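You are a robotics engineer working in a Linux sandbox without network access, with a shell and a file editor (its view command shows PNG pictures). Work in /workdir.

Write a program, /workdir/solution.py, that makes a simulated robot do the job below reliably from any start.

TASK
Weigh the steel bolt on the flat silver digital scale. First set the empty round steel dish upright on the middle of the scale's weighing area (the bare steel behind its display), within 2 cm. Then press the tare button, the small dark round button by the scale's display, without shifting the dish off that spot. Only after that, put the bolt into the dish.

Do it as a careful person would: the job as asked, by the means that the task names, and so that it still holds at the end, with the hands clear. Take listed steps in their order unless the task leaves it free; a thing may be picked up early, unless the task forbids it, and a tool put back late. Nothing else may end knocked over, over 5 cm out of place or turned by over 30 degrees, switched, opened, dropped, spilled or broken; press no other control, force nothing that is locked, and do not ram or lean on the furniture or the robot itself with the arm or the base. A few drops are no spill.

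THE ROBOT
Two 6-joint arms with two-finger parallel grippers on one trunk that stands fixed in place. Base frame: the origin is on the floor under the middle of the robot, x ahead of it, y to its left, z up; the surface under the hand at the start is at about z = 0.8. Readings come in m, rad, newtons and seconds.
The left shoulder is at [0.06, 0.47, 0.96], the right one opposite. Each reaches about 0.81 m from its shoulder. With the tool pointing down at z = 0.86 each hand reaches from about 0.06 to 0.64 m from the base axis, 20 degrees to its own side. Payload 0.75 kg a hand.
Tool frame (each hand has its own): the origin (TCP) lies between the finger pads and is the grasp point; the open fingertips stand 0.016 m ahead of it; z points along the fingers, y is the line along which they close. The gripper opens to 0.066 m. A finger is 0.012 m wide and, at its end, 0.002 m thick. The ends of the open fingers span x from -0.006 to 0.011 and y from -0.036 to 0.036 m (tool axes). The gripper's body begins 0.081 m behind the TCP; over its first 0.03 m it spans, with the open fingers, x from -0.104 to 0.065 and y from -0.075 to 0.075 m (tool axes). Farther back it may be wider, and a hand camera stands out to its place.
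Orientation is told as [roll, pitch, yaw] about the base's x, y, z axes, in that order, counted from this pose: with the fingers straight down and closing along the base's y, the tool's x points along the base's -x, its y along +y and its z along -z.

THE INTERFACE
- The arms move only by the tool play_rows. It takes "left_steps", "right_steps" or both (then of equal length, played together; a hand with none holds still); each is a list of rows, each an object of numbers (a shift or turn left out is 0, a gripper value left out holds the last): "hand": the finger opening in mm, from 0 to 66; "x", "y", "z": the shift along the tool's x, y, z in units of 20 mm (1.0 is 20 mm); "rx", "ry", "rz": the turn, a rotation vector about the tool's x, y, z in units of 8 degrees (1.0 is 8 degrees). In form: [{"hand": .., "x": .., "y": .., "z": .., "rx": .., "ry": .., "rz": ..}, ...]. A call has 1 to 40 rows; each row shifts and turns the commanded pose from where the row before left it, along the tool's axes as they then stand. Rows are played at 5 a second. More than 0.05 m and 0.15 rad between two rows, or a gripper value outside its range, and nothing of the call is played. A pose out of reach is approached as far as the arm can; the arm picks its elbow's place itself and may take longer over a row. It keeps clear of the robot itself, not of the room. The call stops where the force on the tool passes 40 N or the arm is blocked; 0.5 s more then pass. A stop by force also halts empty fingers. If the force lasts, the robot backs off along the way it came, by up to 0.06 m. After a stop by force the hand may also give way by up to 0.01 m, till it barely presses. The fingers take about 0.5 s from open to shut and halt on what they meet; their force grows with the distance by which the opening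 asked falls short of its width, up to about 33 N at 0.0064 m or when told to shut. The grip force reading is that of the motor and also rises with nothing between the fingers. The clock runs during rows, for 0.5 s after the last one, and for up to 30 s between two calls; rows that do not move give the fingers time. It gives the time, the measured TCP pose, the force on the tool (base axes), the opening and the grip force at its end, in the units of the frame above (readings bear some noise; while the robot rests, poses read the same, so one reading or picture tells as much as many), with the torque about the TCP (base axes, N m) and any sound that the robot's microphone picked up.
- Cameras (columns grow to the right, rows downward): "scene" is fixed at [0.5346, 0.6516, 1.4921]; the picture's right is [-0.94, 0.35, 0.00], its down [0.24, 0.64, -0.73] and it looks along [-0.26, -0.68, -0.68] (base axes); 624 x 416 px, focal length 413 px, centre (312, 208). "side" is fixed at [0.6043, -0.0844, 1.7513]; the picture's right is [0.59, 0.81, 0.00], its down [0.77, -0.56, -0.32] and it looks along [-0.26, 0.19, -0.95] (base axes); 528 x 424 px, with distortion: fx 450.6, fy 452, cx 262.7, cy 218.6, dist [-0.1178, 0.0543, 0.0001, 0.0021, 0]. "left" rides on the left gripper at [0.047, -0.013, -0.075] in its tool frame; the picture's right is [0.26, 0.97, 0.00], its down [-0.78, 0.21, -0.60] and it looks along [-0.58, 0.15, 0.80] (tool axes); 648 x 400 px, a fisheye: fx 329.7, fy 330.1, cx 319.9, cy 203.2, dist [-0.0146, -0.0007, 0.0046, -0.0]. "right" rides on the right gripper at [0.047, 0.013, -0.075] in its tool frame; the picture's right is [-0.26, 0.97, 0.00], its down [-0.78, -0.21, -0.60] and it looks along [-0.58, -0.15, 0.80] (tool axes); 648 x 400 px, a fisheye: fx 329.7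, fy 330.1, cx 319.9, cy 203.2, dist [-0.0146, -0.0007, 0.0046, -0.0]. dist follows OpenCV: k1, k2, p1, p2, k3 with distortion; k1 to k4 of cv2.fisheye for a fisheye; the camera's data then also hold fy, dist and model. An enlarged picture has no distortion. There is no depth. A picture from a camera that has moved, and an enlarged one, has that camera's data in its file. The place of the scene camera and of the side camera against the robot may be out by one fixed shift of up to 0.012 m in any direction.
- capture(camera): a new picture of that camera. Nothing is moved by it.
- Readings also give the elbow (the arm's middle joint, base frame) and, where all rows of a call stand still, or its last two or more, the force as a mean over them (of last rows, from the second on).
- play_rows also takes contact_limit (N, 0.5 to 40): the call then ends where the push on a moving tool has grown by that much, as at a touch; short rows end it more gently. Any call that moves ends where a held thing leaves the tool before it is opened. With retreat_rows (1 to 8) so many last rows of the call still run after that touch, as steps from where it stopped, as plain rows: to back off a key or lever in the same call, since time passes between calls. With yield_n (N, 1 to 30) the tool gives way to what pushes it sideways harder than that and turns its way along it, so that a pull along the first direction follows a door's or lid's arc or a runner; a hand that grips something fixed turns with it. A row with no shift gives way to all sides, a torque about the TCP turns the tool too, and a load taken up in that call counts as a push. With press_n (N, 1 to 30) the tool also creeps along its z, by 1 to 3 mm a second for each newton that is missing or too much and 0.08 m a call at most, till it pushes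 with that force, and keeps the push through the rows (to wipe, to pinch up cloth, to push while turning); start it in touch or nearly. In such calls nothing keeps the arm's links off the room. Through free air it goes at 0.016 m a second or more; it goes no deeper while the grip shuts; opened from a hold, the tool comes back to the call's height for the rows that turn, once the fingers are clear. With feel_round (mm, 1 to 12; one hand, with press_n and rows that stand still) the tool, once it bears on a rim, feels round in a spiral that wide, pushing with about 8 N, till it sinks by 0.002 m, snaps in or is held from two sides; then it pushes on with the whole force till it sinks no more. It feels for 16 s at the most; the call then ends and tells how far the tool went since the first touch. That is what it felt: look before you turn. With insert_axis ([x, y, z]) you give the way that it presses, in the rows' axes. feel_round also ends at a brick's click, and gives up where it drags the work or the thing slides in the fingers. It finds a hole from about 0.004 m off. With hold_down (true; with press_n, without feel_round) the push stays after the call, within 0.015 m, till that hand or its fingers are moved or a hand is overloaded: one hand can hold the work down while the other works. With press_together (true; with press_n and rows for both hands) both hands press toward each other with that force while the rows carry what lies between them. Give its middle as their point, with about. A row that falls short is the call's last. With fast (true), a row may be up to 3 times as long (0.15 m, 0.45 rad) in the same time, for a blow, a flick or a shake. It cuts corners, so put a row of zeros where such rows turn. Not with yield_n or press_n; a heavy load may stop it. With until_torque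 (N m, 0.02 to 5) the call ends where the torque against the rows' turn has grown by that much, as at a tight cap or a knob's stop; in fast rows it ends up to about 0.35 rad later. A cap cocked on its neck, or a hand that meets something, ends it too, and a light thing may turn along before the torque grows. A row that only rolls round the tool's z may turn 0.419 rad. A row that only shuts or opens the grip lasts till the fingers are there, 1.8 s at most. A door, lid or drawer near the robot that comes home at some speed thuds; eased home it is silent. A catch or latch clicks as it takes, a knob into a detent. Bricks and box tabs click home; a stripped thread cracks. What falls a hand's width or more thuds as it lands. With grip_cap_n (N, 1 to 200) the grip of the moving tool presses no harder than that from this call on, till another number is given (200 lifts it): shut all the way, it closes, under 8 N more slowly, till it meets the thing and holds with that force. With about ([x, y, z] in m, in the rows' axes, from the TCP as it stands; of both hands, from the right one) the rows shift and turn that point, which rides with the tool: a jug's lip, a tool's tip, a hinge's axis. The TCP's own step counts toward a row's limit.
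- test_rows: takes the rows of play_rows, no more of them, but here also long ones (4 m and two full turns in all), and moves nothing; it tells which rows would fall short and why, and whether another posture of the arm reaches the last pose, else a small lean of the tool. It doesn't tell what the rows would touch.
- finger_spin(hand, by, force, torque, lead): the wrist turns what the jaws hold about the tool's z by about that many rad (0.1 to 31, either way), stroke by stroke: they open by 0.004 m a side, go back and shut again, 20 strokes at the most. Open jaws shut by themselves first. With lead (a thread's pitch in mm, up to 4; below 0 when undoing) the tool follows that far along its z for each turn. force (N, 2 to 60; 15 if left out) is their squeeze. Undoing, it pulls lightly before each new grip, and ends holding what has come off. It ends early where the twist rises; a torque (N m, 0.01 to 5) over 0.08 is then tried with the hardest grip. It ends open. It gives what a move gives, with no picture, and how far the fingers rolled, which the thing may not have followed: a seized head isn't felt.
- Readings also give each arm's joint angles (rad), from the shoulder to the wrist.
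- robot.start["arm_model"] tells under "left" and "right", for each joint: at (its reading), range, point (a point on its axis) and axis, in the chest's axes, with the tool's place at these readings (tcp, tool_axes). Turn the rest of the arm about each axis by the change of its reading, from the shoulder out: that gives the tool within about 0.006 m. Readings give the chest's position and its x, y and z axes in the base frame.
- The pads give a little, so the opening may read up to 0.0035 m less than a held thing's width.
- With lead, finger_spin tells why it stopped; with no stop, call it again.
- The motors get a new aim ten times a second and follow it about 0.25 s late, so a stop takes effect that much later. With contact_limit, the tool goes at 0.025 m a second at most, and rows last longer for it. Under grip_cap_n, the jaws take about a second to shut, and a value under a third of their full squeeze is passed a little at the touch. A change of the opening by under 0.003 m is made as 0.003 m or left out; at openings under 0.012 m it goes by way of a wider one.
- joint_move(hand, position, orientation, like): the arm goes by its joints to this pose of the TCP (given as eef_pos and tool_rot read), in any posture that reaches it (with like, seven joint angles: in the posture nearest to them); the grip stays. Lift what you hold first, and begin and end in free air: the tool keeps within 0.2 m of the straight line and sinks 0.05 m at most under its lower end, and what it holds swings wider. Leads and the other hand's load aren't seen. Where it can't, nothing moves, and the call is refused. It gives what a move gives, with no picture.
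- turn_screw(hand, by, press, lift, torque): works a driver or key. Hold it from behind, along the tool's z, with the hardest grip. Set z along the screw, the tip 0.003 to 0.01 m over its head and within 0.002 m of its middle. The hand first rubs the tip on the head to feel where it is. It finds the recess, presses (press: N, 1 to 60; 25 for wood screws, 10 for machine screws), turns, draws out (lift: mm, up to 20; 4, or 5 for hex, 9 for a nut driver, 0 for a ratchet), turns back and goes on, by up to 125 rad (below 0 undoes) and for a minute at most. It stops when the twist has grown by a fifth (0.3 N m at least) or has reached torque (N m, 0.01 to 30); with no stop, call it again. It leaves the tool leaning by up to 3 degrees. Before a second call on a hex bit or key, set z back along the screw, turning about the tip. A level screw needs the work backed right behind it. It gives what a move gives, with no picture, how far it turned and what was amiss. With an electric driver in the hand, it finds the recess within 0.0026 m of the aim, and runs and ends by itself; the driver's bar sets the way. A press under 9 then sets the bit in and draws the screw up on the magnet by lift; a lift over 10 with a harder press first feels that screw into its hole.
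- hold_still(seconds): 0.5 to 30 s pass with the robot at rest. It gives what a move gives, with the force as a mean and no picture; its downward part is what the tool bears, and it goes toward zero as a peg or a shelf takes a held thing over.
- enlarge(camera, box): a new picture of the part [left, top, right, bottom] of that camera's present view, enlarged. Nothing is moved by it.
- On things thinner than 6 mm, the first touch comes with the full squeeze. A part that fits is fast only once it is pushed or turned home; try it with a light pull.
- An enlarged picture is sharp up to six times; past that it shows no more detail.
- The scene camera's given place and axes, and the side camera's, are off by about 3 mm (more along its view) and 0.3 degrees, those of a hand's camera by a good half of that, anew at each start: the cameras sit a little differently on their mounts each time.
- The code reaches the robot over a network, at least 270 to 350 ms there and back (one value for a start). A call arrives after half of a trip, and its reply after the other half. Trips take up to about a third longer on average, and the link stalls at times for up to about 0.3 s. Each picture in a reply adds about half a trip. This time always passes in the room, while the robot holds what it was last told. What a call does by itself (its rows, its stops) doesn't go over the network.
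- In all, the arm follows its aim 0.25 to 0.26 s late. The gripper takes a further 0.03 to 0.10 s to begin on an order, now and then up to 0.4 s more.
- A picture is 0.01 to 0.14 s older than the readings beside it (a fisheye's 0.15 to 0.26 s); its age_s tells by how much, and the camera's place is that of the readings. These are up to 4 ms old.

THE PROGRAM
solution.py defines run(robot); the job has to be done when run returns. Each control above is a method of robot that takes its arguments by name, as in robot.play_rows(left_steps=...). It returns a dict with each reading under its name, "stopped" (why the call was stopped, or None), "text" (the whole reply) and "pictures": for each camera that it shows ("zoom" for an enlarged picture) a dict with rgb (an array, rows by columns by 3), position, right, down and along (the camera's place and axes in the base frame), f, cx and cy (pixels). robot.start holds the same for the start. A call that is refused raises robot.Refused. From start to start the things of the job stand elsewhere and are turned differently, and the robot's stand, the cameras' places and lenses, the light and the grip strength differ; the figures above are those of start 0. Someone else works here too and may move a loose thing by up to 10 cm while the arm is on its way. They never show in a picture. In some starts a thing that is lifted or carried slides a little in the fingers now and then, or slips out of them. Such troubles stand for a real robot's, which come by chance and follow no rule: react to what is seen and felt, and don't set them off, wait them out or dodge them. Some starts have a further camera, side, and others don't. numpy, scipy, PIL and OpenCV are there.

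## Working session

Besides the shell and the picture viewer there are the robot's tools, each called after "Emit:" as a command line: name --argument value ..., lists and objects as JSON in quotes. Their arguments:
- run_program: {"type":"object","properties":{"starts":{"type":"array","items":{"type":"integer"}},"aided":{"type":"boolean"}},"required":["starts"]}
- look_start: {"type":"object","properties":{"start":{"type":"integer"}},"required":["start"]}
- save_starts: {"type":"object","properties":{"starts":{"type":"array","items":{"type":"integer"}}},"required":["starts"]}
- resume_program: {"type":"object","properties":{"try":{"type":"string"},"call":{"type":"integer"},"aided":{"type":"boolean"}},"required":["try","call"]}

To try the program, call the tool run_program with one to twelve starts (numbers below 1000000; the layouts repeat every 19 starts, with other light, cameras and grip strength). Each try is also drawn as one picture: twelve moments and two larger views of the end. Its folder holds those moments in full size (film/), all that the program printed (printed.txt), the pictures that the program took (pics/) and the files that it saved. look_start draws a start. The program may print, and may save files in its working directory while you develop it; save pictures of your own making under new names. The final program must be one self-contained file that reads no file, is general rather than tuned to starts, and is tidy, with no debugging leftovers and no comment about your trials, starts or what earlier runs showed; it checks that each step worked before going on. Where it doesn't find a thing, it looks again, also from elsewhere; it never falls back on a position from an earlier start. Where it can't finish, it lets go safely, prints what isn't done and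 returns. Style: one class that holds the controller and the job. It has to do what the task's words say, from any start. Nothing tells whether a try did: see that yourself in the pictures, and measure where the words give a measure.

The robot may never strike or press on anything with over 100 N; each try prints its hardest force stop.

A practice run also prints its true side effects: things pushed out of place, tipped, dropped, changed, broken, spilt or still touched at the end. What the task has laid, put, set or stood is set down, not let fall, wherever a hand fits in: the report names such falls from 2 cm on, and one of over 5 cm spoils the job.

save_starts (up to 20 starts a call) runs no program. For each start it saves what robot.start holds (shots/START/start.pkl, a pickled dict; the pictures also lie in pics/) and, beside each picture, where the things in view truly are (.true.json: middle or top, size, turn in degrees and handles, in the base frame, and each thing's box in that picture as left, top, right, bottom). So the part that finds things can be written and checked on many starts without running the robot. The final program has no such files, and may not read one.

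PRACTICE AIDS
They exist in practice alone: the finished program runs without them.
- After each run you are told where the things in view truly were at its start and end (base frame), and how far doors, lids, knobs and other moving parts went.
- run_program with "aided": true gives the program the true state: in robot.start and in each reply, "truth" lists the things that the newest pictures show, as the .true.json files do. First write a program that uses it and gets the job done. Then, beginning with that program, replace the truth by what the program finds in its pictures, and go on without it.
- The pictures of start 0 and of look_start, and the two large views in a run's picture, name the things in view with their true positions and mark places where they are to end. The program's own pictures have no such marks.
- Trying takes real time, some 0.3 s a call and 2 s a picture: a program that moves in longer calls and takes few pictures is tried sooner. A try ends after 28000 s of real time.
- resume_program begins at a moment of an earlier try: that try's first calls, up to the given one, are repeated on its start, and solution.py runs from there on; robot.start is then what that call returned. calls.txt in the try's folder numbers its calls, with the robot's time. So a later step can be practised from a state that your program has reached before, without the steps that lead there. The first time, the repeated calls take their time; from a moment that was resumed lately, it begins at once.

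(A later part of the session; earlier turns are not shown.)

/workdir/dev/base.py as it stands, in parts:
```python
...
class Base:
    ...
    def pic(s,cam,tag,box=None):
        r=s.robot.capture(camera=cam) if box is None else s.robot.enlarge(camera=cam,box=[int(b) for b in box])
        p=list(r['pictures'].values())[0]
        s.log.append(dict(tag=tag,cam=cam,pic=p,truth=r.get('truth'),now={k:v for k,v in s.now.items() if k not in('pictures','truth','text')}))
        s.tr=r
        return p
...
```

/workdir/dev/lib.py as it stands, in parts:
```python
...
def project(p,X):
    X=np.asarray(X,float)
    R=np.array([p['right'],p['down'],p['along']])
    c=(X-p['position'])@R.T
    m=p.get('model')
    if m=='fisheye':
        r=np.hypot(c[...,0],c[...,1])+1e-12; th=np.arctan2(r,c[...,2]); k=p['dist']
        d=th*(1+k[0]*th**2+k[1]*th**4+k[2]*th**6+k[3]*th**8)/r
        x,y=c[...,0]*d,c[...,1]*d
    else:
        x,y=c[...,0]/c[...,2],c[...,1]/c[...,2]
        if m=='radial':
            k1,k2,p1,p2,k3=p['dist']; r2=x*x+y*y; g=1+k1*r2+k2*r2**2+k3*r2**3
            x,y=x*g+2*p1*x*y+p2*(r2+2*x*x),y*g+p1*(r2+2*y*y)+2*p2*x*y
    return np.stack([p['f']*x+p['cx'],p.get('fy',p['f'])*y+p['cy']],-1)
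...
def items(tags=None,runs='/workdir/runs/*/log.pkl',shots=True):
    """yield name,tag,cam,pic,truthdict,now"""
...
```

View /workdir/dev/m1.png

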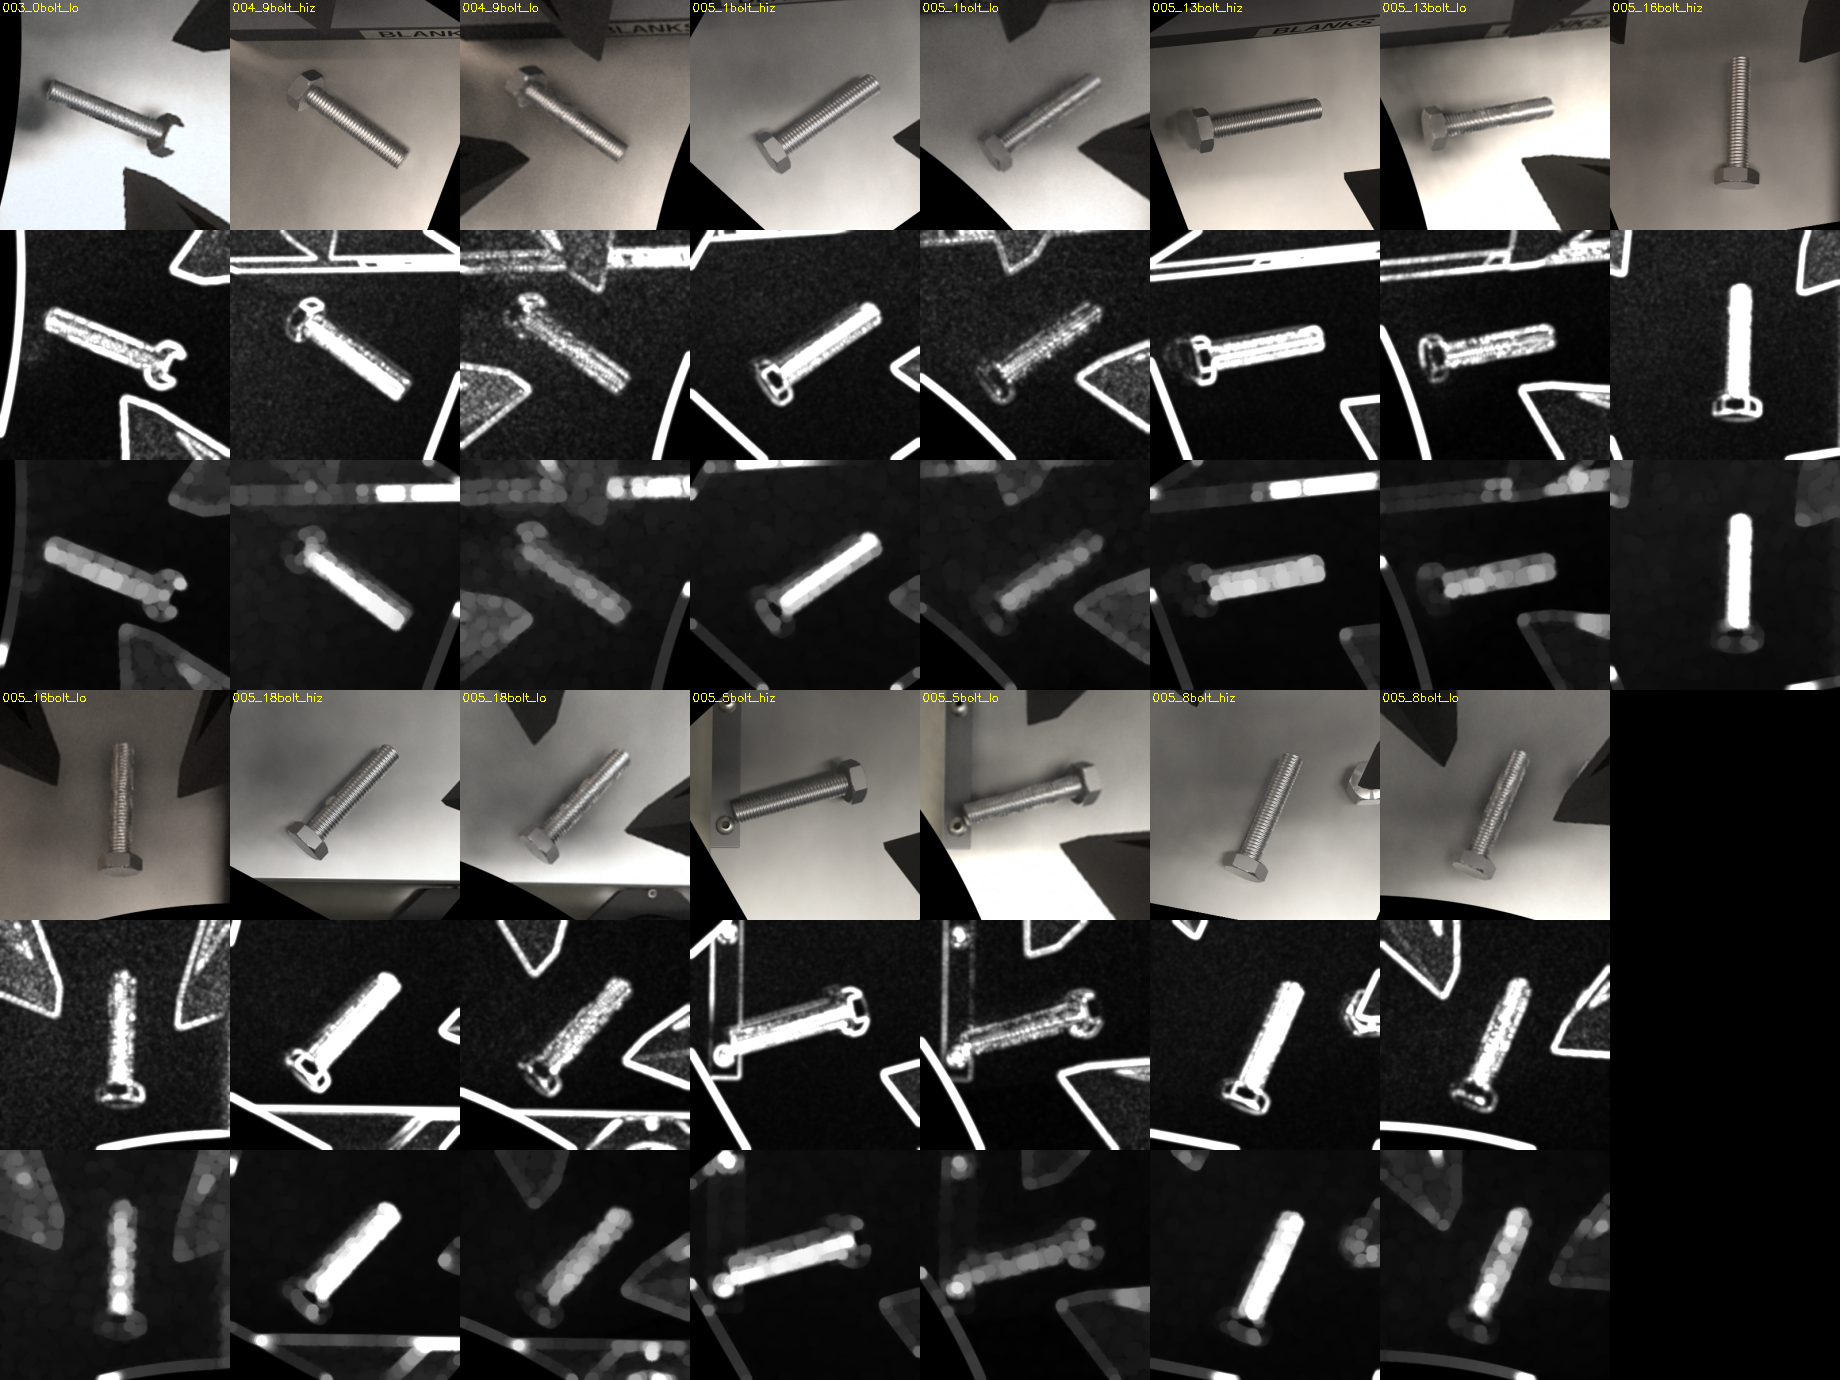

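```bash
cd /workdir/dev; cat > vis.py <<'E'
import cv2
import numpy as np
from scipy.ndimage import gaussian_filter1d, maximum_filter
from scipy.spatial.transform import Rotation

BENCH_Z = 0.800
SCALE_Z = 0.818
SCALE_HALF = (0.109, 0.084)
BUTTON = np.array([-0.086, -0.055, 0.003])
BUTTON_RADIUS = 0.009
DISPLAY = np.array([-0.086, 0.0, 0.0])
DISPLAY_HALF = (0.012, 0.030)
PAN = np.array([0.018, 0.0, 0.0])
DISH_RADIUS = 0.0735
DISH_HEIGHT = 0.042
DISH_FLOOR = 0.014
FLOOR_RADIUS = 0.063
BOLT_AXIS = 0.0085
PITCH = 0.0015


class Vis:
    @staticmethod
    def turn(axis, degrees):
        return Rotation.from_euler(axis, degrees, degrees=True).as_matrix()

    @staticmethod
    def project(pic, points):
        """Pixels (column, row) of points given in the base frame."""
        axes = np.array([pic['right'], pic['down'], pic['along']])
        x, y, z = np.moveaxis((points - pic['position']) @ axes.T, -1, 0)
        if pic.get('model') == 'fisheye':
            r = np.hypot(x, y) + 1e-9
            angle = np.arctan2(r, z)
            gain = angle * np.polyval([*pic['dist'][::-1], 1], angle ** 2) / r
            x, y = x * gain, y * gain
        else:
            x, y = x / np.maximum(z, 1e-3), y / np.maximum(z, 1e-3)
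            if 'dist' in pic:
                k1, k2, p1, p2, k3 = pic['dist']
                r2 = np.minimum(x * x + y * y, 1.0)
                gain = np.polyval([k3, k2, k1, 1], r2)
                x, y = (x * gain + 2 * p1 * x * y + p2 * (r2 + 2 * x * x),
                        y * gain + 2 * p2 * x * y + p1 * (r2 + 2 * y * y))
        return np.stack([pic['f'] * x + pic['cx'], pic.get('fy', pic['f']) * y + pic['cy']], -1)

    def sample(self, pic, points, res):
        """Log brightness, greenness and visibility at a grid of points spaced about res apart."""
        rgb = pic['rgb'].astype(np.float32)
        pixels = np.clip(self.project(pic, points) - 0.5, -9, 9999).astype(np.float32)
        spacing = pic['f'] * res / np.linalg.norm(points.mean((0, 1)) - pic['position'])
        if spacing > 1.2:
            rgb = cv2.GaussianBlur(rgb, (0, 0), 0.4 * spacing)
        rgb = cv2.remap(rgb, pixels[..., 0], pixels[..., 1], cv2.INTER_LINEAR,
                        borderMode=cv2.BORDER_REPLICATE)
        seen = ((pixels > 0) & (pixels < np.array(pic['rgb'].shape[1::-1]) - 1)).all(-1)
        logs = np.log(rgb + 15)
        return logs.mean(-1), logs[..., 1] - (logs[..., 0] + logs[..., 2]) / 2, seen

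    def plan(self, pic, centre, half, res, axes=np.eye(3)):
        """The picture laid flat on a plane: its points, log brightness, greenness and visibility."""
        hx, hy = np.broadcast_to(half, 2)
        x, y = np.meshgrid(np.arange(-hx, hx, res) + res / 2, np.arange(-hy, hy, res) + res / 2,
                           indexing='ij')
        points = np.asarray(centre) + x[..., None] * axes[:, 0] + y[..., None] * axes[:, 1]
        return (points, *self.sample(pic, points, res))

    @staticmethod
    def blur(image, sigma):
        return cv2.GaussianBlur(image, (0, 0), sigma)

    def edges(self, light, seen, spread, floor=0.012):
        """Edge directions as complex numbers of doubled angle, near 1 in size on any clear edge."""
        gx, gy = np.gradient(self.blur(light, 0.7))
        power = self.blur(gx * gx + gy * gy, spread) + floor ** 2
        return (self.blur(gx * gx - gy * gy, spread) + 2j * self.blur(gx * gy, spread)) / power * seen

    @staticmethod
    def peaks(score, size, count):
        found = np.argwhere((score == maximum_filter(score, size)) & (score > 0))
        return found[np.argsort(-score[tuple(found.T)])[:count]]

    @staticmethod
    def outline(centre, half, corner, step):
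        """Points and outward normals along a level rectangle with round corners, or a circle."""
        inner = np.array(half) - corner
        points, normals = [], []
        for quarter in range(4):
            side = np.array([np.cos(quarter * np.pi / 2), np.sin(quarter * np.pi / 2)])
            along = np.array([-side[1], side[0]])
            length = abs(inner @ along)
            for t in np.arange(-length + step / 2, length, step):
                points.append(side * (inner + corner) + t * along)
                normals.append(side)
            count = int(corner * np.pi / 2 / step)
            for angle in (np.arange(count) + 0.5) / max(count, 1) * np.pi / 2:
                normals.append(np.cos(angle) * side + np.sin(angle) * along)
                points.append((side + along) * inner + corner * normals[-1])
        return np.pad(points, ((0, 0), (0, 1))) + centre, np.pad(normals, ((0, 0), (0, 1)))

    def fit(self, pic, parts, position, axes, slack):
        """Pull outlines onto the picture's edges; slack is how far shift (3) and turn (3) may go.

        Returns the pose and, for each outline, the share of it that lies on an edge.
        """
        points, normals = (np.vstack([part[k] for part in parts]) for k in (0, 1))
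        moved = np.zeros(6)
        for reach in (0.008, 0.006, 0.004, 0.003, 0.002, 0.002):
            steps = np.linspace(-reach, reach, 33)
            arms, outward = points @ axes.T, normals @ axes.T
            grid = position + arms[:, None] + steps[:, None] * outward[:, None]
            light, green, seen = self.sample(pic, grid, 0.0005)
            width = 0.0005 / (steps[1] - steps[0])
            slope = np.hypot(gaussian_filter1d(light, width, order=1, mode='nearest'),
                             2 * gaussian_filter1d(green, width, order=1, mode='nearest')) * width
            best = np.argmax(slope * np.exp(-(steps / reach) ** 2), 1)
            strength = slope[np.arange(len(best)), best]
            trust = seen.all(1) * strength ** 2 / (strength ** 2 + 0.012 ** 2)
            rays = position + arms + steps[best, None] * outward - pic['position']
            planes = np.cross(rays, np.cross(axes[:, 2], outward))
            planes /= np.linalg.norm(planes, axis=1, keepdims=True)
            error = ((position + arms - pic['position']) * planes).sum(1)
            jacobian = np.hstack([planes, np.cross(arms, planes)])
            prior, change = (0.002 / np.asarray(slack)) ** 2, np.zeros(6)
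            for _ in range(6):
                weight = trust / (1 + ((error + jacobian @ change) / (0.25 * reach)) ** 2)
                change = -np.linalg.solve(jacobian.T * weight @ jacobian + np.diag(prior),
                                          jacobian.T * weight @ error + prior * moved)
            moved += change
            position = position + change[:3]
            axes = Rotation.from_rotvec(change[3:]).as_matrix() @ axes
        support = np.split(weight, np.cumsum([len(part[0]) for part in parts])[:-1])
        return position, axes, [share.mean() for share in support]

    def see_scale(self, pic, centre, half):
        """The scale near centre, known by its dark button beside the green display, or None."""
        res = 0.0012
        points, light, green, seen = self.plan(pic, [*centre[:2], SCALE_Z], half, res)
        radius = np.hypot(*np.mgrid[-13:14, -13:14]) * res
        disc, ring = radius < 0.008, (radius > 0.011) & (radius < 0.015)
        dark = cv2.filter2D(light, -1, ring / ring.sum() - disc / disc.sum()) * seen
        spots = self.peaks(dark, 9, 60)
        if not len(spots):
            return None
        parts = [self.outline(BUTTON, [BUTTON_RADIUS] * 2, BUTTON_RADIUS, 0.002),
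                 self.outline(DISPLAY, DISPLAY_HALF, 0.0, 0.003),
                 self.outline(np.zeros(3), SCALE_HALF, 0.019, 0.008)]
        yaws = np.radians(np.arange(0, 360, 4))

        def around(image, part):
            offsets = ((part[0] - BUTTON) @ [1, 1j, 0]) * np.exp(1j * yaws)[:, None] / res
            rows = np.rint(spots[:, :1, None] + offsets.real).astype(int)
            columns = np.rint(spots[:, 1:, None] + offsets.imag).astype(int)
            return image[rows.clip(0, image.shape[0] - 1), columns.clip(0, image.shape[1] - 1)]

        def aligned(part):
            facing = ((part[1] @ [1, 1j, 0]) * np.exp(1j * yaws)[:, None]) ** 2
            return (around(field, part) * facing.conj()).real.mean(-1)

        field = self.edges(light, seen, 1.5)
        inside = np.median(around(green, self.outline(DISPLAY, (0.008, 0.025), 0.0, 0.004)), -1)
        outside = np.median(around(green, self.outline(DISPLAY, (0.017, 0.036), 0.0, 0.004)), -1)
        tint = np.clip((inside - outside) / 0.06, 0, 1) * (inside < np.median(green[seen]) + 0.25)
        score = (tint + 0.2) * aligned(parts[0]).clip(0) * (0.3 + aligned(parts[1]) + aligned(parts[2]))
        lean = 0.07 if pic['moving'] else 0.005
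        best = None
        for spot in np.argsort(-score.max(1))[:3]:
            k = np.argmax(score[spot])
            axes = self.turn('z', np.degrees(yaws[k]))
            position = points[tuple(spots[spot])] - axes @ BUTTON * [1, 1, 0]
            slack = [0.05, 0.05, 0.2 * lean, lean, lean, 0.3]
            position, axes, _ = self.fit(pic, parts[:2], position, axes, slack)
            position, axes, support = self.fit(pic, parts, position, axes, slack)
            quality = min(support[:2]) * (0.5 + 0.5 * tint[spot, k])
            if best is None or quality > best['quality']:
                best = dict(position=position, axes=axes, quality=quality, support=support, tint=tint[spot, k], score=score[spot, k])
        return best
E
cat > t4.py <<'E'
from lib import *
from vis import *
import sys,time
V=Vis()
for n,tag,cam,p,T,now in items(sys.argv[1].split(','),shots=len(sys.argv)>2):
    p['moving']=cam in('left','right')
    if 'parts scale' not in T: continue
    c=np.array(T['parts scale']['centre']); t=time.time()
    r=V.see_scale(p,(0.42,0.0),(0.28,0.4)) if not p['moving'] else V.see_scale(p,c-[0.08,0,0],0.16)
    if r is None: print(n,tag,None); continue
    Rt=V.turn('z',T['parts scale']['yaw']+90)
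    e=r['position']+r['axes']@BUTTON-(np.array([c[0],c[1],.818])+Rt@BUTTON)
    w=Rotation.from_matrix(Rt@r['axes'].T).as_rotvec(degrees=True)
    ex=''
    if p['moving']:
        Rtool=Rotation.from_euler('xyz',now[cam+'_tool_rot']).as_matrix()@np.diag([-1,1,-1.])
        tcp=np.array(now[cam+'_eef_pos']); tt=Rt@r['axes'].T@(tcp-r['position'])+[c[0],c[1],.818]
        ex=f'tool{np.round(Rtool.T@w,1)} tcp{np.round((tt-tcp)*1e3)}'
    print(n,tag,f"q={r['quality']:.2f} sc={r['score']:.2f}",np.round(r['support'],1),'e',np.round(e*1e3),'w',np.round(w,1),ex)
E
python3 t4.py scene 1; python3 t4.py check,checkz,btn_hi,btn_lo,end_check | sed 's/  */ /g'
```

```text
s0 scene q=0.54 sc=1.24 [0.7 0.6 0.7] e [-1.  6. -0.] w [ 0.   0.  -0.2] 
s1 scene q=0.55 sc=1.93 [0.6 0.7 0.7] e [ -6. -10.  -1.] w [-0.1  0.1 -0.3] 
s2 scene q=0.37 sc=0.19 [0.6 0.5 0.2] e [321. 250.   0.] w [ -0.    0.  169.2] 
s3 scene q=0.44 sc=0.38 [0.4 0.5 0.2] e [345. 142.  -0.] w [ 0.   0.  -1.9] 
s4 scene q=0.52 sc=0.52 [0.7 0.6 0.3] e [323. 240.   0.] w [ -0.   -0.  177.8] 
s5 scene q=0.54 sc=1.95 [0.5 0.8 0.7] e [ 5.  6. -0.] w [0.  0.  0.3] 
s6 scene q=0.54 sc=1.70 [0.6 0.6 0.5] e [ 4. -5. -1.] w [-0.1  0.1  0.1] 
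s7 scene q=0.49 sc=1.95 [0.5 0.6 0.7] e [ 5.  2. -0.] w [-0.   0.  -0.3] 
s8 scene q=0.51 sc=0.25 [0.6 0.5 0.2] e [324. 233.   0.] w [ -0.    0.  170.1] 
s9 scene q=0.38 sc=0.29 [0.4 0.5 0.1] e [245. 205.   0.] w [ 0.  -0.  -3.2] 
s10 scene q=0.55 sc=1.79 [0.6 0.6 0.7] e [-6.  1.  0.] w [-0.1 -0.1 -0. ] 
s11 scene q=0.50 sc=0.33 [0.6 0.5 0.2] e [330. 255.  -0.] w [0.000e+00 1.000e-01 1.721e+02] 
s12 scene q=0.36 sc=1.98 [0.4 0.6 0.5] e [-2.  1. -1.] w [-0.1  0.1 -0.2] 
s13 scene q=0.60 sc=0.23 [0.6 0.6 0.3] e [353. -11.   0.] w [ -0.    0.  178.8] 
s14 scene q=0.52 sc=0.25 [0.7 0.5 0.2] e [365. 120.  -0.] w [ -0.    0.  179.9] 
s15 scene q=0.46 sc=0.26 [0.5 0.6 0.2] e [328. 233.   0.] w [ -0.    0.  175.5] 
s16 scene q=0.56 sc=1.75 [0.6 0.6 0.7] e [ 8. -1. -0.] w [-0.   0.  -0.4] 
s17 scene q=0.57 sc=1.50 [0.7 0.7 0.6] e [14. -0. -0.] w [0. 0. 0.] 
s18 scene q=0.51 sc=0.15 [0.6 0.5 0.2] e [373.   7.  -0.] w [   0.     0.  -167.6] 
s19 scene q=0.56 sc=1.45 [0.6 0.7 0.7] e [2. 7. 0.] w [-0.  -0.  -0.4] 
003_0 btn_hi q=0.77 sc=1.16 [0.8 0.8 0.6] e [ 4. 3. -1.] w [ 0.4 1.5 -2.6] tool[-0.5 1.1 2.7] tcp[-2. -3. 1.]
003_0 btn_lo q=0.73 sc=0.79 [0.7 0.8 0.6] e [ 1. 3. -1.] w [ 0.9 1.5 -2.2] tool[-1. 0.9 2.5] tcp[-0. -4. 1.]
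004_9 check q=0.74 sc=1.13 [0.8 0.7 0.5] e [ 5. 10. 0.] w [-1.7 -0.4 -1.2] tool[1.9 0.4 0.9] tcp[-7. -4. 0.]
004_9 btn_hi q=0.83 sc=1.04 [0.9 0.8 0.5] e [1. 9. 0.] w [-0.9 0.8 -0.6] tool[0.5 1.1 0.6] tcp[-0. -7. 0.]
004_9 btn_lo q=0.68 sc=0.83 [0.7 0.8 0.6] e [-0. 8. -0.] w [-0.6 1.5 -1.2] tool[-0. 1.6 1.2] tcp[ 1. -8. 0.]
004_9 end_check q=0.76 sc=1.19 [0.8 0.8 0.6] e [-10. -1. -4.] w [ 0.6 -0. 2. ] tool[-0.6 -0. -2. ] tcp[ 8. -1. 5.]
005_1 check q=0.73 sc=1.19 [0.7 0.8 0.6] e [-6. -1. -6.] w [-2.2 0.4 6.2] tool[ 1.1 1.2 -6.4] tcp[8. 5. 7.]
005_1 checkz q=0.71 sc=1.12 [0.7 0.8 0.7] e [-5. -1. -6.] w [-1.5 0.3 6.5] tool[ 0.4 0.8 -6.6] tcp[8. 2. 7.]
005_1 btn_hi q=0.71 sc=1.19 [0.7 0.9 0.6] e [-4. 0. -4.] w [-1.6 -0.7 6.8] tool[ 0.8 0.1 -7. ] tcp[3. 3. 4.]
005_1 btn_lo q=0.41 sc=0.12 [0.5 0.5 0.4] e [40. 2. 3.] w [ 0. -0.9 -34.4] tool[ 5.5 -0.9 34. ] tcp[-34. 21. -4.]
005_1 end_check q=0.72 sc=1.22 [0.8 0.7 0.6] e [-10. -11. 2.] w [ 1.9 0.3 -0.4] tool[-1.9 0.3 0.4] tcp[11. 7. 1.]
005_13 check q=0.81 sc=1.24 [0.8 0.8 0.6] e [-11. -4. -1.] w [-1. -0.2 -1.1] tool[1.1 0.3 1. ] tcp[10. 7. 2.]
005_13 checkz q=0.82 sc=1.32 [0.9 0.8 0.5] e [-11. -4. -1.] w [-1.4 -0.2 -1.2] tool[1.4 0.5 1. ] tcp[10. 8. 2.]
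005_13 btn_hi q=0.75 sc=1.21 [0.7 0.9 0.6] e [-6. -5. 0.] w [-0.2 -0.2 -0.6] tool[ 0.4 -0.1 0.6] tcp[ 6. 5. -0.]
005_13 btn_lo q=0.77 sc=0.90 [0.8 0.8 0.5] e [-4. -5. 2.] w [ 0.3 -0.9 0.4] tool[ 0.1 -0.9 -0.4] tcp[ 3. 5. -2.]
005_13 end_check q=0.73 sc=1.42 [0.8 0.7 0.6] e [ 8. 15. -4.] w [-2.5 0.2 -4.5] tool[2.5 0.1 4.5] tcp[-4. -5. 3.]
005_16 check q=0.69 sc=1.07 [0.7 0.7 0.6] e [-3. 12. 4.] w [-2. 0. -1.6] tool[2. 0.9 1.3] tcp[ 3. -5. -3.]
005_16 checkz q=0.75 sc=1.17 [0.8 0.8 0.7] e [-3. 12. 4.] w [-2.3 -0.2 -1.7] tool[2.3 0.9 1.3] tcp[ 2. -5. -3.]
005_16 btn_hi q=0.86 sc=1.04 [0.9 0.9 0.6] e [-6. 8. 4.] w [-1.8 0.6 -1.3] tool[1.4 1.4 1.1] tcp[ 6. -6. -3.]
005_16 btn_lo q=0.68 sc=0.71 [0.7 0.9 0.6] e [-8. 7. 4.] w [-1.5 0.4 -1.3] tool[1.3 1. 1.1] tcp[ 8. -6. -4.]
005_16 end_check q=0.75 sc=1.49 [0.8 0.7 0.5] e [-5. -7. -0.] w [ 3.2 0.2 -2.7] tool[-3.2 0.1 2.6] tcp[ 8. -2. 3.]
005_18 check q=0.69 sc=1.30 [0.8 0.7 0.6] e [ 4. 3. -4.] w [-0.9 -0.3 -2.5] tool[1.3 0.2 2.4] tcp[-5. 1. 4.]
005_18 checkz q=0.66 sc=1.33 [0.7 0.9 0.6] e [ 4. 4. -3.] w [-0.4 1.1 -2.4] tool[0.2 1.2 2.4] tcp[-2. -1. 4.]
005_18 btn_hi q=0.79 sc=1.15 [0.8 0.8 0.6] e [ 3. 1. -4.] w [-0.3 1.1 -2.2] tool[0.1 1.1 2.3] tcp[-1. -0. 4.]
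005_18 btn_lo q=0.36 sc=0.13 [0.4 0.4 0.1] e [ 15. 117. 5.] w [ 1.3 -2.2 -165.6] tool[ 25.3 -2.5 163.6] tcp[-17. 112. -8.]
005_18 end_check q=0.74 sc=1.27 [0.8 0.7 0.5] e [ -3. -10. -0.] w [-1.1 -0.9 0.3] tool[ 1.1 -0.9 -0.4] tcp[-0. 13. -1.]
005_5 check q=0.66 sc=1.03 [0.7 0.7 0.6] e [ 4. 7. -2.] w [-0.4 0.5 -1.5] tool[0.2 0.6 1.4] tcp[-3. -5. 3.]
005_5 checkz q=0.73 sc=1.17 [0.8 0.7 0.6] e [ 4. 7. -2.] w [-0.7 0.5 -1.4] tool[0.5 0.8 1.3] tcp[-3. -4. 3.]
005_5 btn_hi q=0.73 sc=1.12 [0.7 0.9 0.5] e [ 2. 6. -3.] w [-0.6 1.3 -1.5] tool[0.1 1.4 1.5] tcp[-1. -5. 3.]
005_5 btn_lo q=0.65 sc=0.97 [0.6 0.9 0.5] e [ 0. 5. -2.] w [ 0.1 1.4 -1.1] tool[-0.5 1.2 1.2] tcp[ 1. -5. 2.]
005_5 end_check q=0.64 sc=1.06 [0.6 0.7 0.5] e [-1. 6. -9.] w [-1.9 -0.5 0.9] tool[ 1.9 -0.5 -0.9] tcp[-4. -2. 1.]
005_8 check q=0.77 sc=1.26 [0.8 0.8 0.5] e [-1. -6. -3.] w [-0.7 2.1 -0. ] tool[-0.4 2.2 0.1] tcp[8. 8. 4.]
005_8 checkz q=0.78 sc=1.27 [0.8 0.9 0.7] e [-2. -6. -2.] w [-0.5 1.4 0. ] tool[-0.2 1.5 0. ] tcp[6. 7. 3.]
005_8 btn_hi q=0.79 sc=1.03 [0.8 0.9 0.6] e [-1. -5. -1.] w [-0.2 0.1 0.4] tool[ 0.1 0.2 -0.4] tcp[1. 5. 1.]
005_8 btn_lo q=0.70 sc=0.80 [0.7 0.8 0.6] e [-0. -5. -1.] w [0.5 0.4 0.7] tool[-0.7 0.1 -0.6] tcp[0. 4. 1.]
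005_8 end_check q=0.76 sc=1.29 [0.8 0.8 0.5] e [-4. 1. -1.] w [-0.7 1.8 -1.6] tool[0.7 1.8 1.7] tcp[11. 2. 1.]
```

```bash
cd /workdir && cat dev/vis.py && cat dev/base.py
```

```text
import cv2
import numpy as np
from scipy.ndimage import gaussian_filter1d, maximum_filter
from scipy.spatial.transform import Rotation

BENCH_Z = 0.800
SCALE_Z = 0.818
SCALE_HALF = (0.109, 0.084)
BUTTON = np.array([-0.086, -0.055, 0.003])
BUTTON_RADIUS = 0.009
DISPLAY = np.array([-0.086, 0.0, 0.0])
DISPLAY_HALF = (0.012, 0.030)
PAN = np.array([0.018, 0.0, 0.0])
DISH_RADIUS = 0.0735
DISH_HEIGHT = 0.042
DISH_FLOOR = 0.014
FLOOR_RADIUS = 0.063
BOLT_AXIS = 0.0085
PITCH = 0.0015


class Vis:
    @staticmethod
    def turn(axis, degrees):
        return Rotation.from_euler(axis, degrees, degrees=True).as_matrix()

    @staticmethod
    def project(pic, points):
        """Pixels (column, row) of points given in the base frame."""
        axes = np.array([pic['right'], pic['down'], pic['along']])
        x, y, z = np.moveaxis((points - pic['position']) @ axes.T, -1, 0)
        if pic.get('model') == 'fisheye':
            r = np.hypot(x, y) + 1e-9
            angle = np.arctan2(r, z)
            gain = angle * np.polyval([*pic['dist'][::-1], 1], angle ** 2) / r
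            x, y = x * gain, y * gain
        else:
            x, y = x / np.maximum(z, 1e-3), y / np.maximum(z, 1e-3)
            if 'dist' in pic:
                k1, k2, p1, p2, k3 = pic['dist']
                r2 = np.minimum(x * x + y * y, 1.0)
                gain = np.polyval([k3, k2, k1, 1], r2)
                x, y = (x * gain + 2 * p1 * x * y + p2 * (r2 + 2 * x * x),
                        y * gain + 2 * p2 * x * y + p1 * (r2 + 2 * y * y))
        return np.stack([pic['f'] * x + pic['cx'], pic.get('fy', pic['f']) * y + pic['cy']], -1)

    def sample(self, pic, points, res):
        """Log brightness, greenness and visibility at a grid of points spaced about res apart."""
        rgb = pic['rgb'].astype(np.float32)
        pixels = np.clip(self.project(pic, points) - 0.5, -9, 9999).astype(np.float32)
        spacing = pic['f'] * res / np.linalg.norm(points.mean((0, 1)) - pic['position'])
        if spacing > 1.2:
            rgb = cv2.GaussianBlur(rgb, (0, 0), 0.4 * spacing)
        rgb = cv2.remap(rgb, pixels[..., 0], pixels[..., 1], cv2.INTER_LINEAR,
                        borderMode=cv2.BORDER_REPLICATE)
        seen = ((pixels > 0) & (pixels < np.array(pic['rgb'].shape[1::-1]) - 1)).all(-1)
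        logs = np.log(rgb + 15)
        return logs.mean(-1), logs[..., 1] - (logs[..., 0] + logs[..., 2]) / 2, seen

    def plan(self, pic, centre, half, res, axes=np.eye(3)):
        """The picture laid flat on a plane: its points, log brightness, greenness and visibility."""
        hx, hy = np.broadcast_to(half, 2)
        x, y = np.meshgrid(np.arange(-hx, hx, res) + res / 2, np.arange(-hy, hy, res) + res / 2,
                           indexing='ij')
        points = np.asarray(centre) + x[..., None] * axes[:, 0] + y[..., None] * axes[:, 1]
        return (points, *self.sample(pic, points, res))

    @staticmethod
    def blur(image, sigma):
        return cv2.GaussianBlur(image, (0, 0), sigma)

    def edges(self, light, seen, spread, floor=0.012):
        """Edge directions as complex numbers of doubled angle, near 1 in size on any clear edge."""
        gx, gy = np.gradient(self.blur(light, 0.7))
        power = self.blur(gx * gx + gy * gy, spread) + floor ** 2
        return (self.blur(gx * gx - gy * gy, spread) + 2j * self.blur(gx * gy, spread)) / power * seen

    @staticmethod
    def peaks(score, size, count):
        found = np.argwhere((score == maximum_filter(score, size)) & (score > 0))
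        return found[np.argsort(-score[tuple(found.T)])[:count]]

    @staticmethod
    def outline(centre, half, corner, step):
        """Points and outward normals along a level rectangle with round corners, or a circle."""
        inner = np.array(half) - corner
        points, normals = [], []
        for quarter in range(4):
            side = np.array([np.cos(quarter * np.pi / 2), np.sin(quarter * np.pi / 2)])
            along = np.array([-side[1], side[0]])
            length = abs(inner @ along)
            for t in np.arange(-length + step / 2, length, step):
                points.append(side * (inner + corner) + t * along)
                normals.append(side)
            count = int(corner * np.pi / 2 / step)
            for angle in (np.arange(count) + 0.5) / max(count, 1) * np.pi / 2:
                normals.append(np.cos(angle) * side + np.sin(angle) * along)
                points.append((side + along) * inner + corner * normals[-1])
        return np.pad(points, ((0, 0), (0, 1))) + centre, np.pad(normals, ((0, 0), (0, 1)))

    def fit(self, pic, parts, position, axes, slack):
        """Pull outlines onto the picture's edges; slack is how far shift (3) and turn (3) may go.

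        Returns the pose and, for each outline, the share of it that lies on an edge.
        """
        points, normals = (np.vstack([part[k] for part in parts]) for k in (0, 1))
        moved = np.zeros(6)
        for reach in (0.008, 0.006, 0.004, 0.003, 0.002, 0.002):
            steps = np.linspace(-reach, reach, 33)
            arms, outward = points @ axes.T, normals @ axes.T
            grid = position + arms[:, None] + steps[:, None] * outward[:, None]
            light, green, seen = self.sample(pic, grid, 0.0005)
            width = 0.0005 / (steps[1] - steps[0])
            slope = np.hypot(gaussian_filter1d(light, width, order=1, mode='nearest'),
                             2 * gaussian_filter1d(green, width, order=1, mode='nearest')) * width
            best = np.argmax(slope * np.exp(-(steps / reach) ** 2), 1)
            strength = slope[np.arange(len(best)), best]
            trust = seen.all(1) * strength ** 2 / (strength ** 2 + 0.012 ** 2)
            rays = position + arms + steps[best, None] * outward - pic['position']
            planes = np.cross(rays, np.cross(axes[:, 2], outward))
            planes /= np.linalg.norm(planes, axis=1, keepdims=True)
            error = ((position + arms - pic['position']) * planes).sum(1)
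            jacobian = np.hstack([planes, np.cross(arms, planes)])
            prior, change = (0.002 / np.asarray(slack)) ** 2, np.zeros(6)
            for _ in range(6):
                weight = trust / (1 + ((error + jacobian @ change) / (0.25 * reach)) ** 2)
                change = -np.linalg.solve(jacobian.T * weight @ jacobian + np.diag(prior),
                                          jacobian.T * weight @ error + prior * moved)
            moved += change
            position = position + change[:3]
            axes = Rotation.from_rotvec(change[3:]).as_matrix() @ axes
        support = np.split(weight, np.cumsum([len(part[0]) for part in parts])[:-1])
        return position, axes, [share.mean() for share in support]

    def see_scale(self, pic, centre, half):
        """The scale near centre, known by its dark button beside the green display, or None."""
        res = 0.0012
        points, light, green, seen = self.plan(pic, [*centre[:2], SCALE_Z], half, res)
        radius = np.hypot(*np.mgrid[-13:14, -13:14]) * res
        disc, ring = radius < 0.008, (radius > 0.011) & (radius < 0.015)
        dark = cv2.filter2D(light, -1, ring / ring.sum() - disc / disc.sum()) * seen
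        spots = self.peaks(dark, 9, 60)
        if not len(spots):
            return None
        parts = [self.outline(BUTTON, [BUTTON_RADIUS] * 2, BUTTON_RADIUS, 0.002),
                 self.outline(DISPLAY, DISPLAY_HALF, 0.0, 0.003),
                 self.outline(np.zeros(3), SCALE_HALF, 0.019, 0.008)]
        yaws = np.radians(np.arange(0, 360, 4))

        def around(image, part):
            offsets = ((part[0] - BUTTON) @ [1, 1j, 0]) * np.exp(1j * yaws)[:, None] / res
            rows = np.rint(spots[:, :1, None] + offsets.real).astype(int)
            columns = np.rint(spots[:, 1:, None] + offsets.imag).astype(int)
            return image[rows.clip(0, image.shape[0] - 1), columns.clip(0, image.shape[1] - 1)]

        def aligned(part):
            facing = ((part[1] @ [1, 1j, 0]) * np.exp(1j * yaws)[:, None]) ** 2
            return (around(field, part) * facing.conj()).real.mean(-1)

        field = self.edges(light, seen, 1.5)
        inside = np.median(around(green, self.outline(DISPLAY, (0.008, 0.025), 0.0, 0.004)), -1)
        outside = np.median(around(green, self.outline(DISPLAY, (0.017, 0.036), 0.0, 0.004)), -1)
        tint = np.clip((inside - outside) / 0.06, 0, 1) * (inside < np.median(green[seen]) + 0.25)
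        score = (tint + 0.2) * aligned(parts[0]).clip(0) * (0.3 + aligned(parts[1]) + aligned(parts[2]))
        lean = 0.07 if pic['moving'] else 0.005
        best = None
        for spot in np.argsort(-score.max(1))[:3]:
            k = np.argmax(score[spot])
            axes = self.turn('z', np.degrees(yaws[k]))
            position = points[tuple(spots[spot])] - axes @ BUTTON * [1, 1, 0]
            slack = [0.05, 0.05, 0.2 * lean, lean, lean, 0.3]
            position, axes, _ = self.fit(pic, parts[:2], position, axes, slack)
            position, axes, support = self.fit(pic, parts, position, axes, slack)
            quality = min(support[:2]) * (0.5 + 0.5 * tint[spot, k])
            if best is None or quality > best['quality']:
                best = dict(position=position, axes=axes, quality=quality, support=support, tint=tint[spot, k], score=score[spot, k])
        return best
import numpy as np, pickle
from scipy.spatial.transform import Rotation as Rot
DOWN=np.diag([-1.,1.,-1.])
def rot(axis,deg): return Rot.from_euler(axis,deg,degrees=True).as_matrix()
class Base:
    def __init__(s,robot):
        s.robot=robot; s.now=robot.start; s.log=[]
        s.cmd={h:(s.pose(h)[0],s.pose(h)[1]) for h in('left','right')}
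    def pose(s,h):
        return np.array(s.now[h+'_eef_pos']),Rot.from_euler('xyz',s.now[h+'_tool_rot']).as_matrix()@DOWN
    def T(s,name,r=None):
        for t in (r or s.tr)['truth']:
            if t['name']==name: return t
    def show(s,h,tag=''):
        p,R=s.pose(h); c,Rc=s.cmd[h]; n=s.now
        print(f"{tag:10s} t={n['time_s']:.1f} p={np.round(p,4)} lag={np.round((p-c)*1e3,1)} rlag={np.round(Rot.from_matrix(R@Rc.T).as_rotvec(degrees=True),1)} F={n[h+'_contact_force']} op={n[h+'_opening']} g={n[h+'_gripper_force']} {n['stopped']}", [l for l in n['text'].split('\n') if not l.startswith(('left','right','chest','time'))])
    def move(s,h,p,R=None,step=0.03,hand=None,tag='',rest=0,**kw):
        p0,R0=s.cmd[h]; R=R0 if R is None else R; p=np.array(p,float)
        w=Rot.from_matrix(R0.T@R).as_rotvec()
        n=int(max(1,np.ceil(np.linalg.norm(p-p0)/step),np.ceil(np.linalg.norm(w)/0.12)))
        rows=[]
        for i in range(n):
            Ri=R0@Rot.from_rotvec(w*i/n).as_matrix()
            d=Ri.T@(p-p0)/n/0.02; a=np.degrees(w)/n/8
            r=dict(zip(('x','y','z','rx','ry','rz'),map(float,[*d,*a])))
            if hand is not None: r['hand']=hand
            rows.append(r)
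        rows+=[{'x':0.0}]*rest
        s.now=s.robot.play_rows(**{h+'_steps':rows},**kw)
        s.cmd[h]=(p,R); s.show(h,tag)
        if s.now['stopped']: s.cmd[h]=s.pose(h)
    def grip(s,h,mm,tag='grip',**kw):
        s.now=s.robot.play_rows(**{h+'_steps':[{'hand':mm}]*3},**kw); s.show(h,tag)
    def pic(s,cam,tag,box=None):
        r=s.robot.capture(camera=cam) if box is None else s.robot.enlarge(camera=cam,box=[int(b) for b in box])
        p=list(r['pictures'].values())[0]
        s.log.append(dict(tag=tag,cam=cam,pic=p,truth=r.get('truth'),now={k:v for k,v in s.now.items() if k not in('pictures','truth','text')}))
        s.tr=r
        return p
    def dump(s): pickle.dump(s.log,open('log.pkl','wb'))
```

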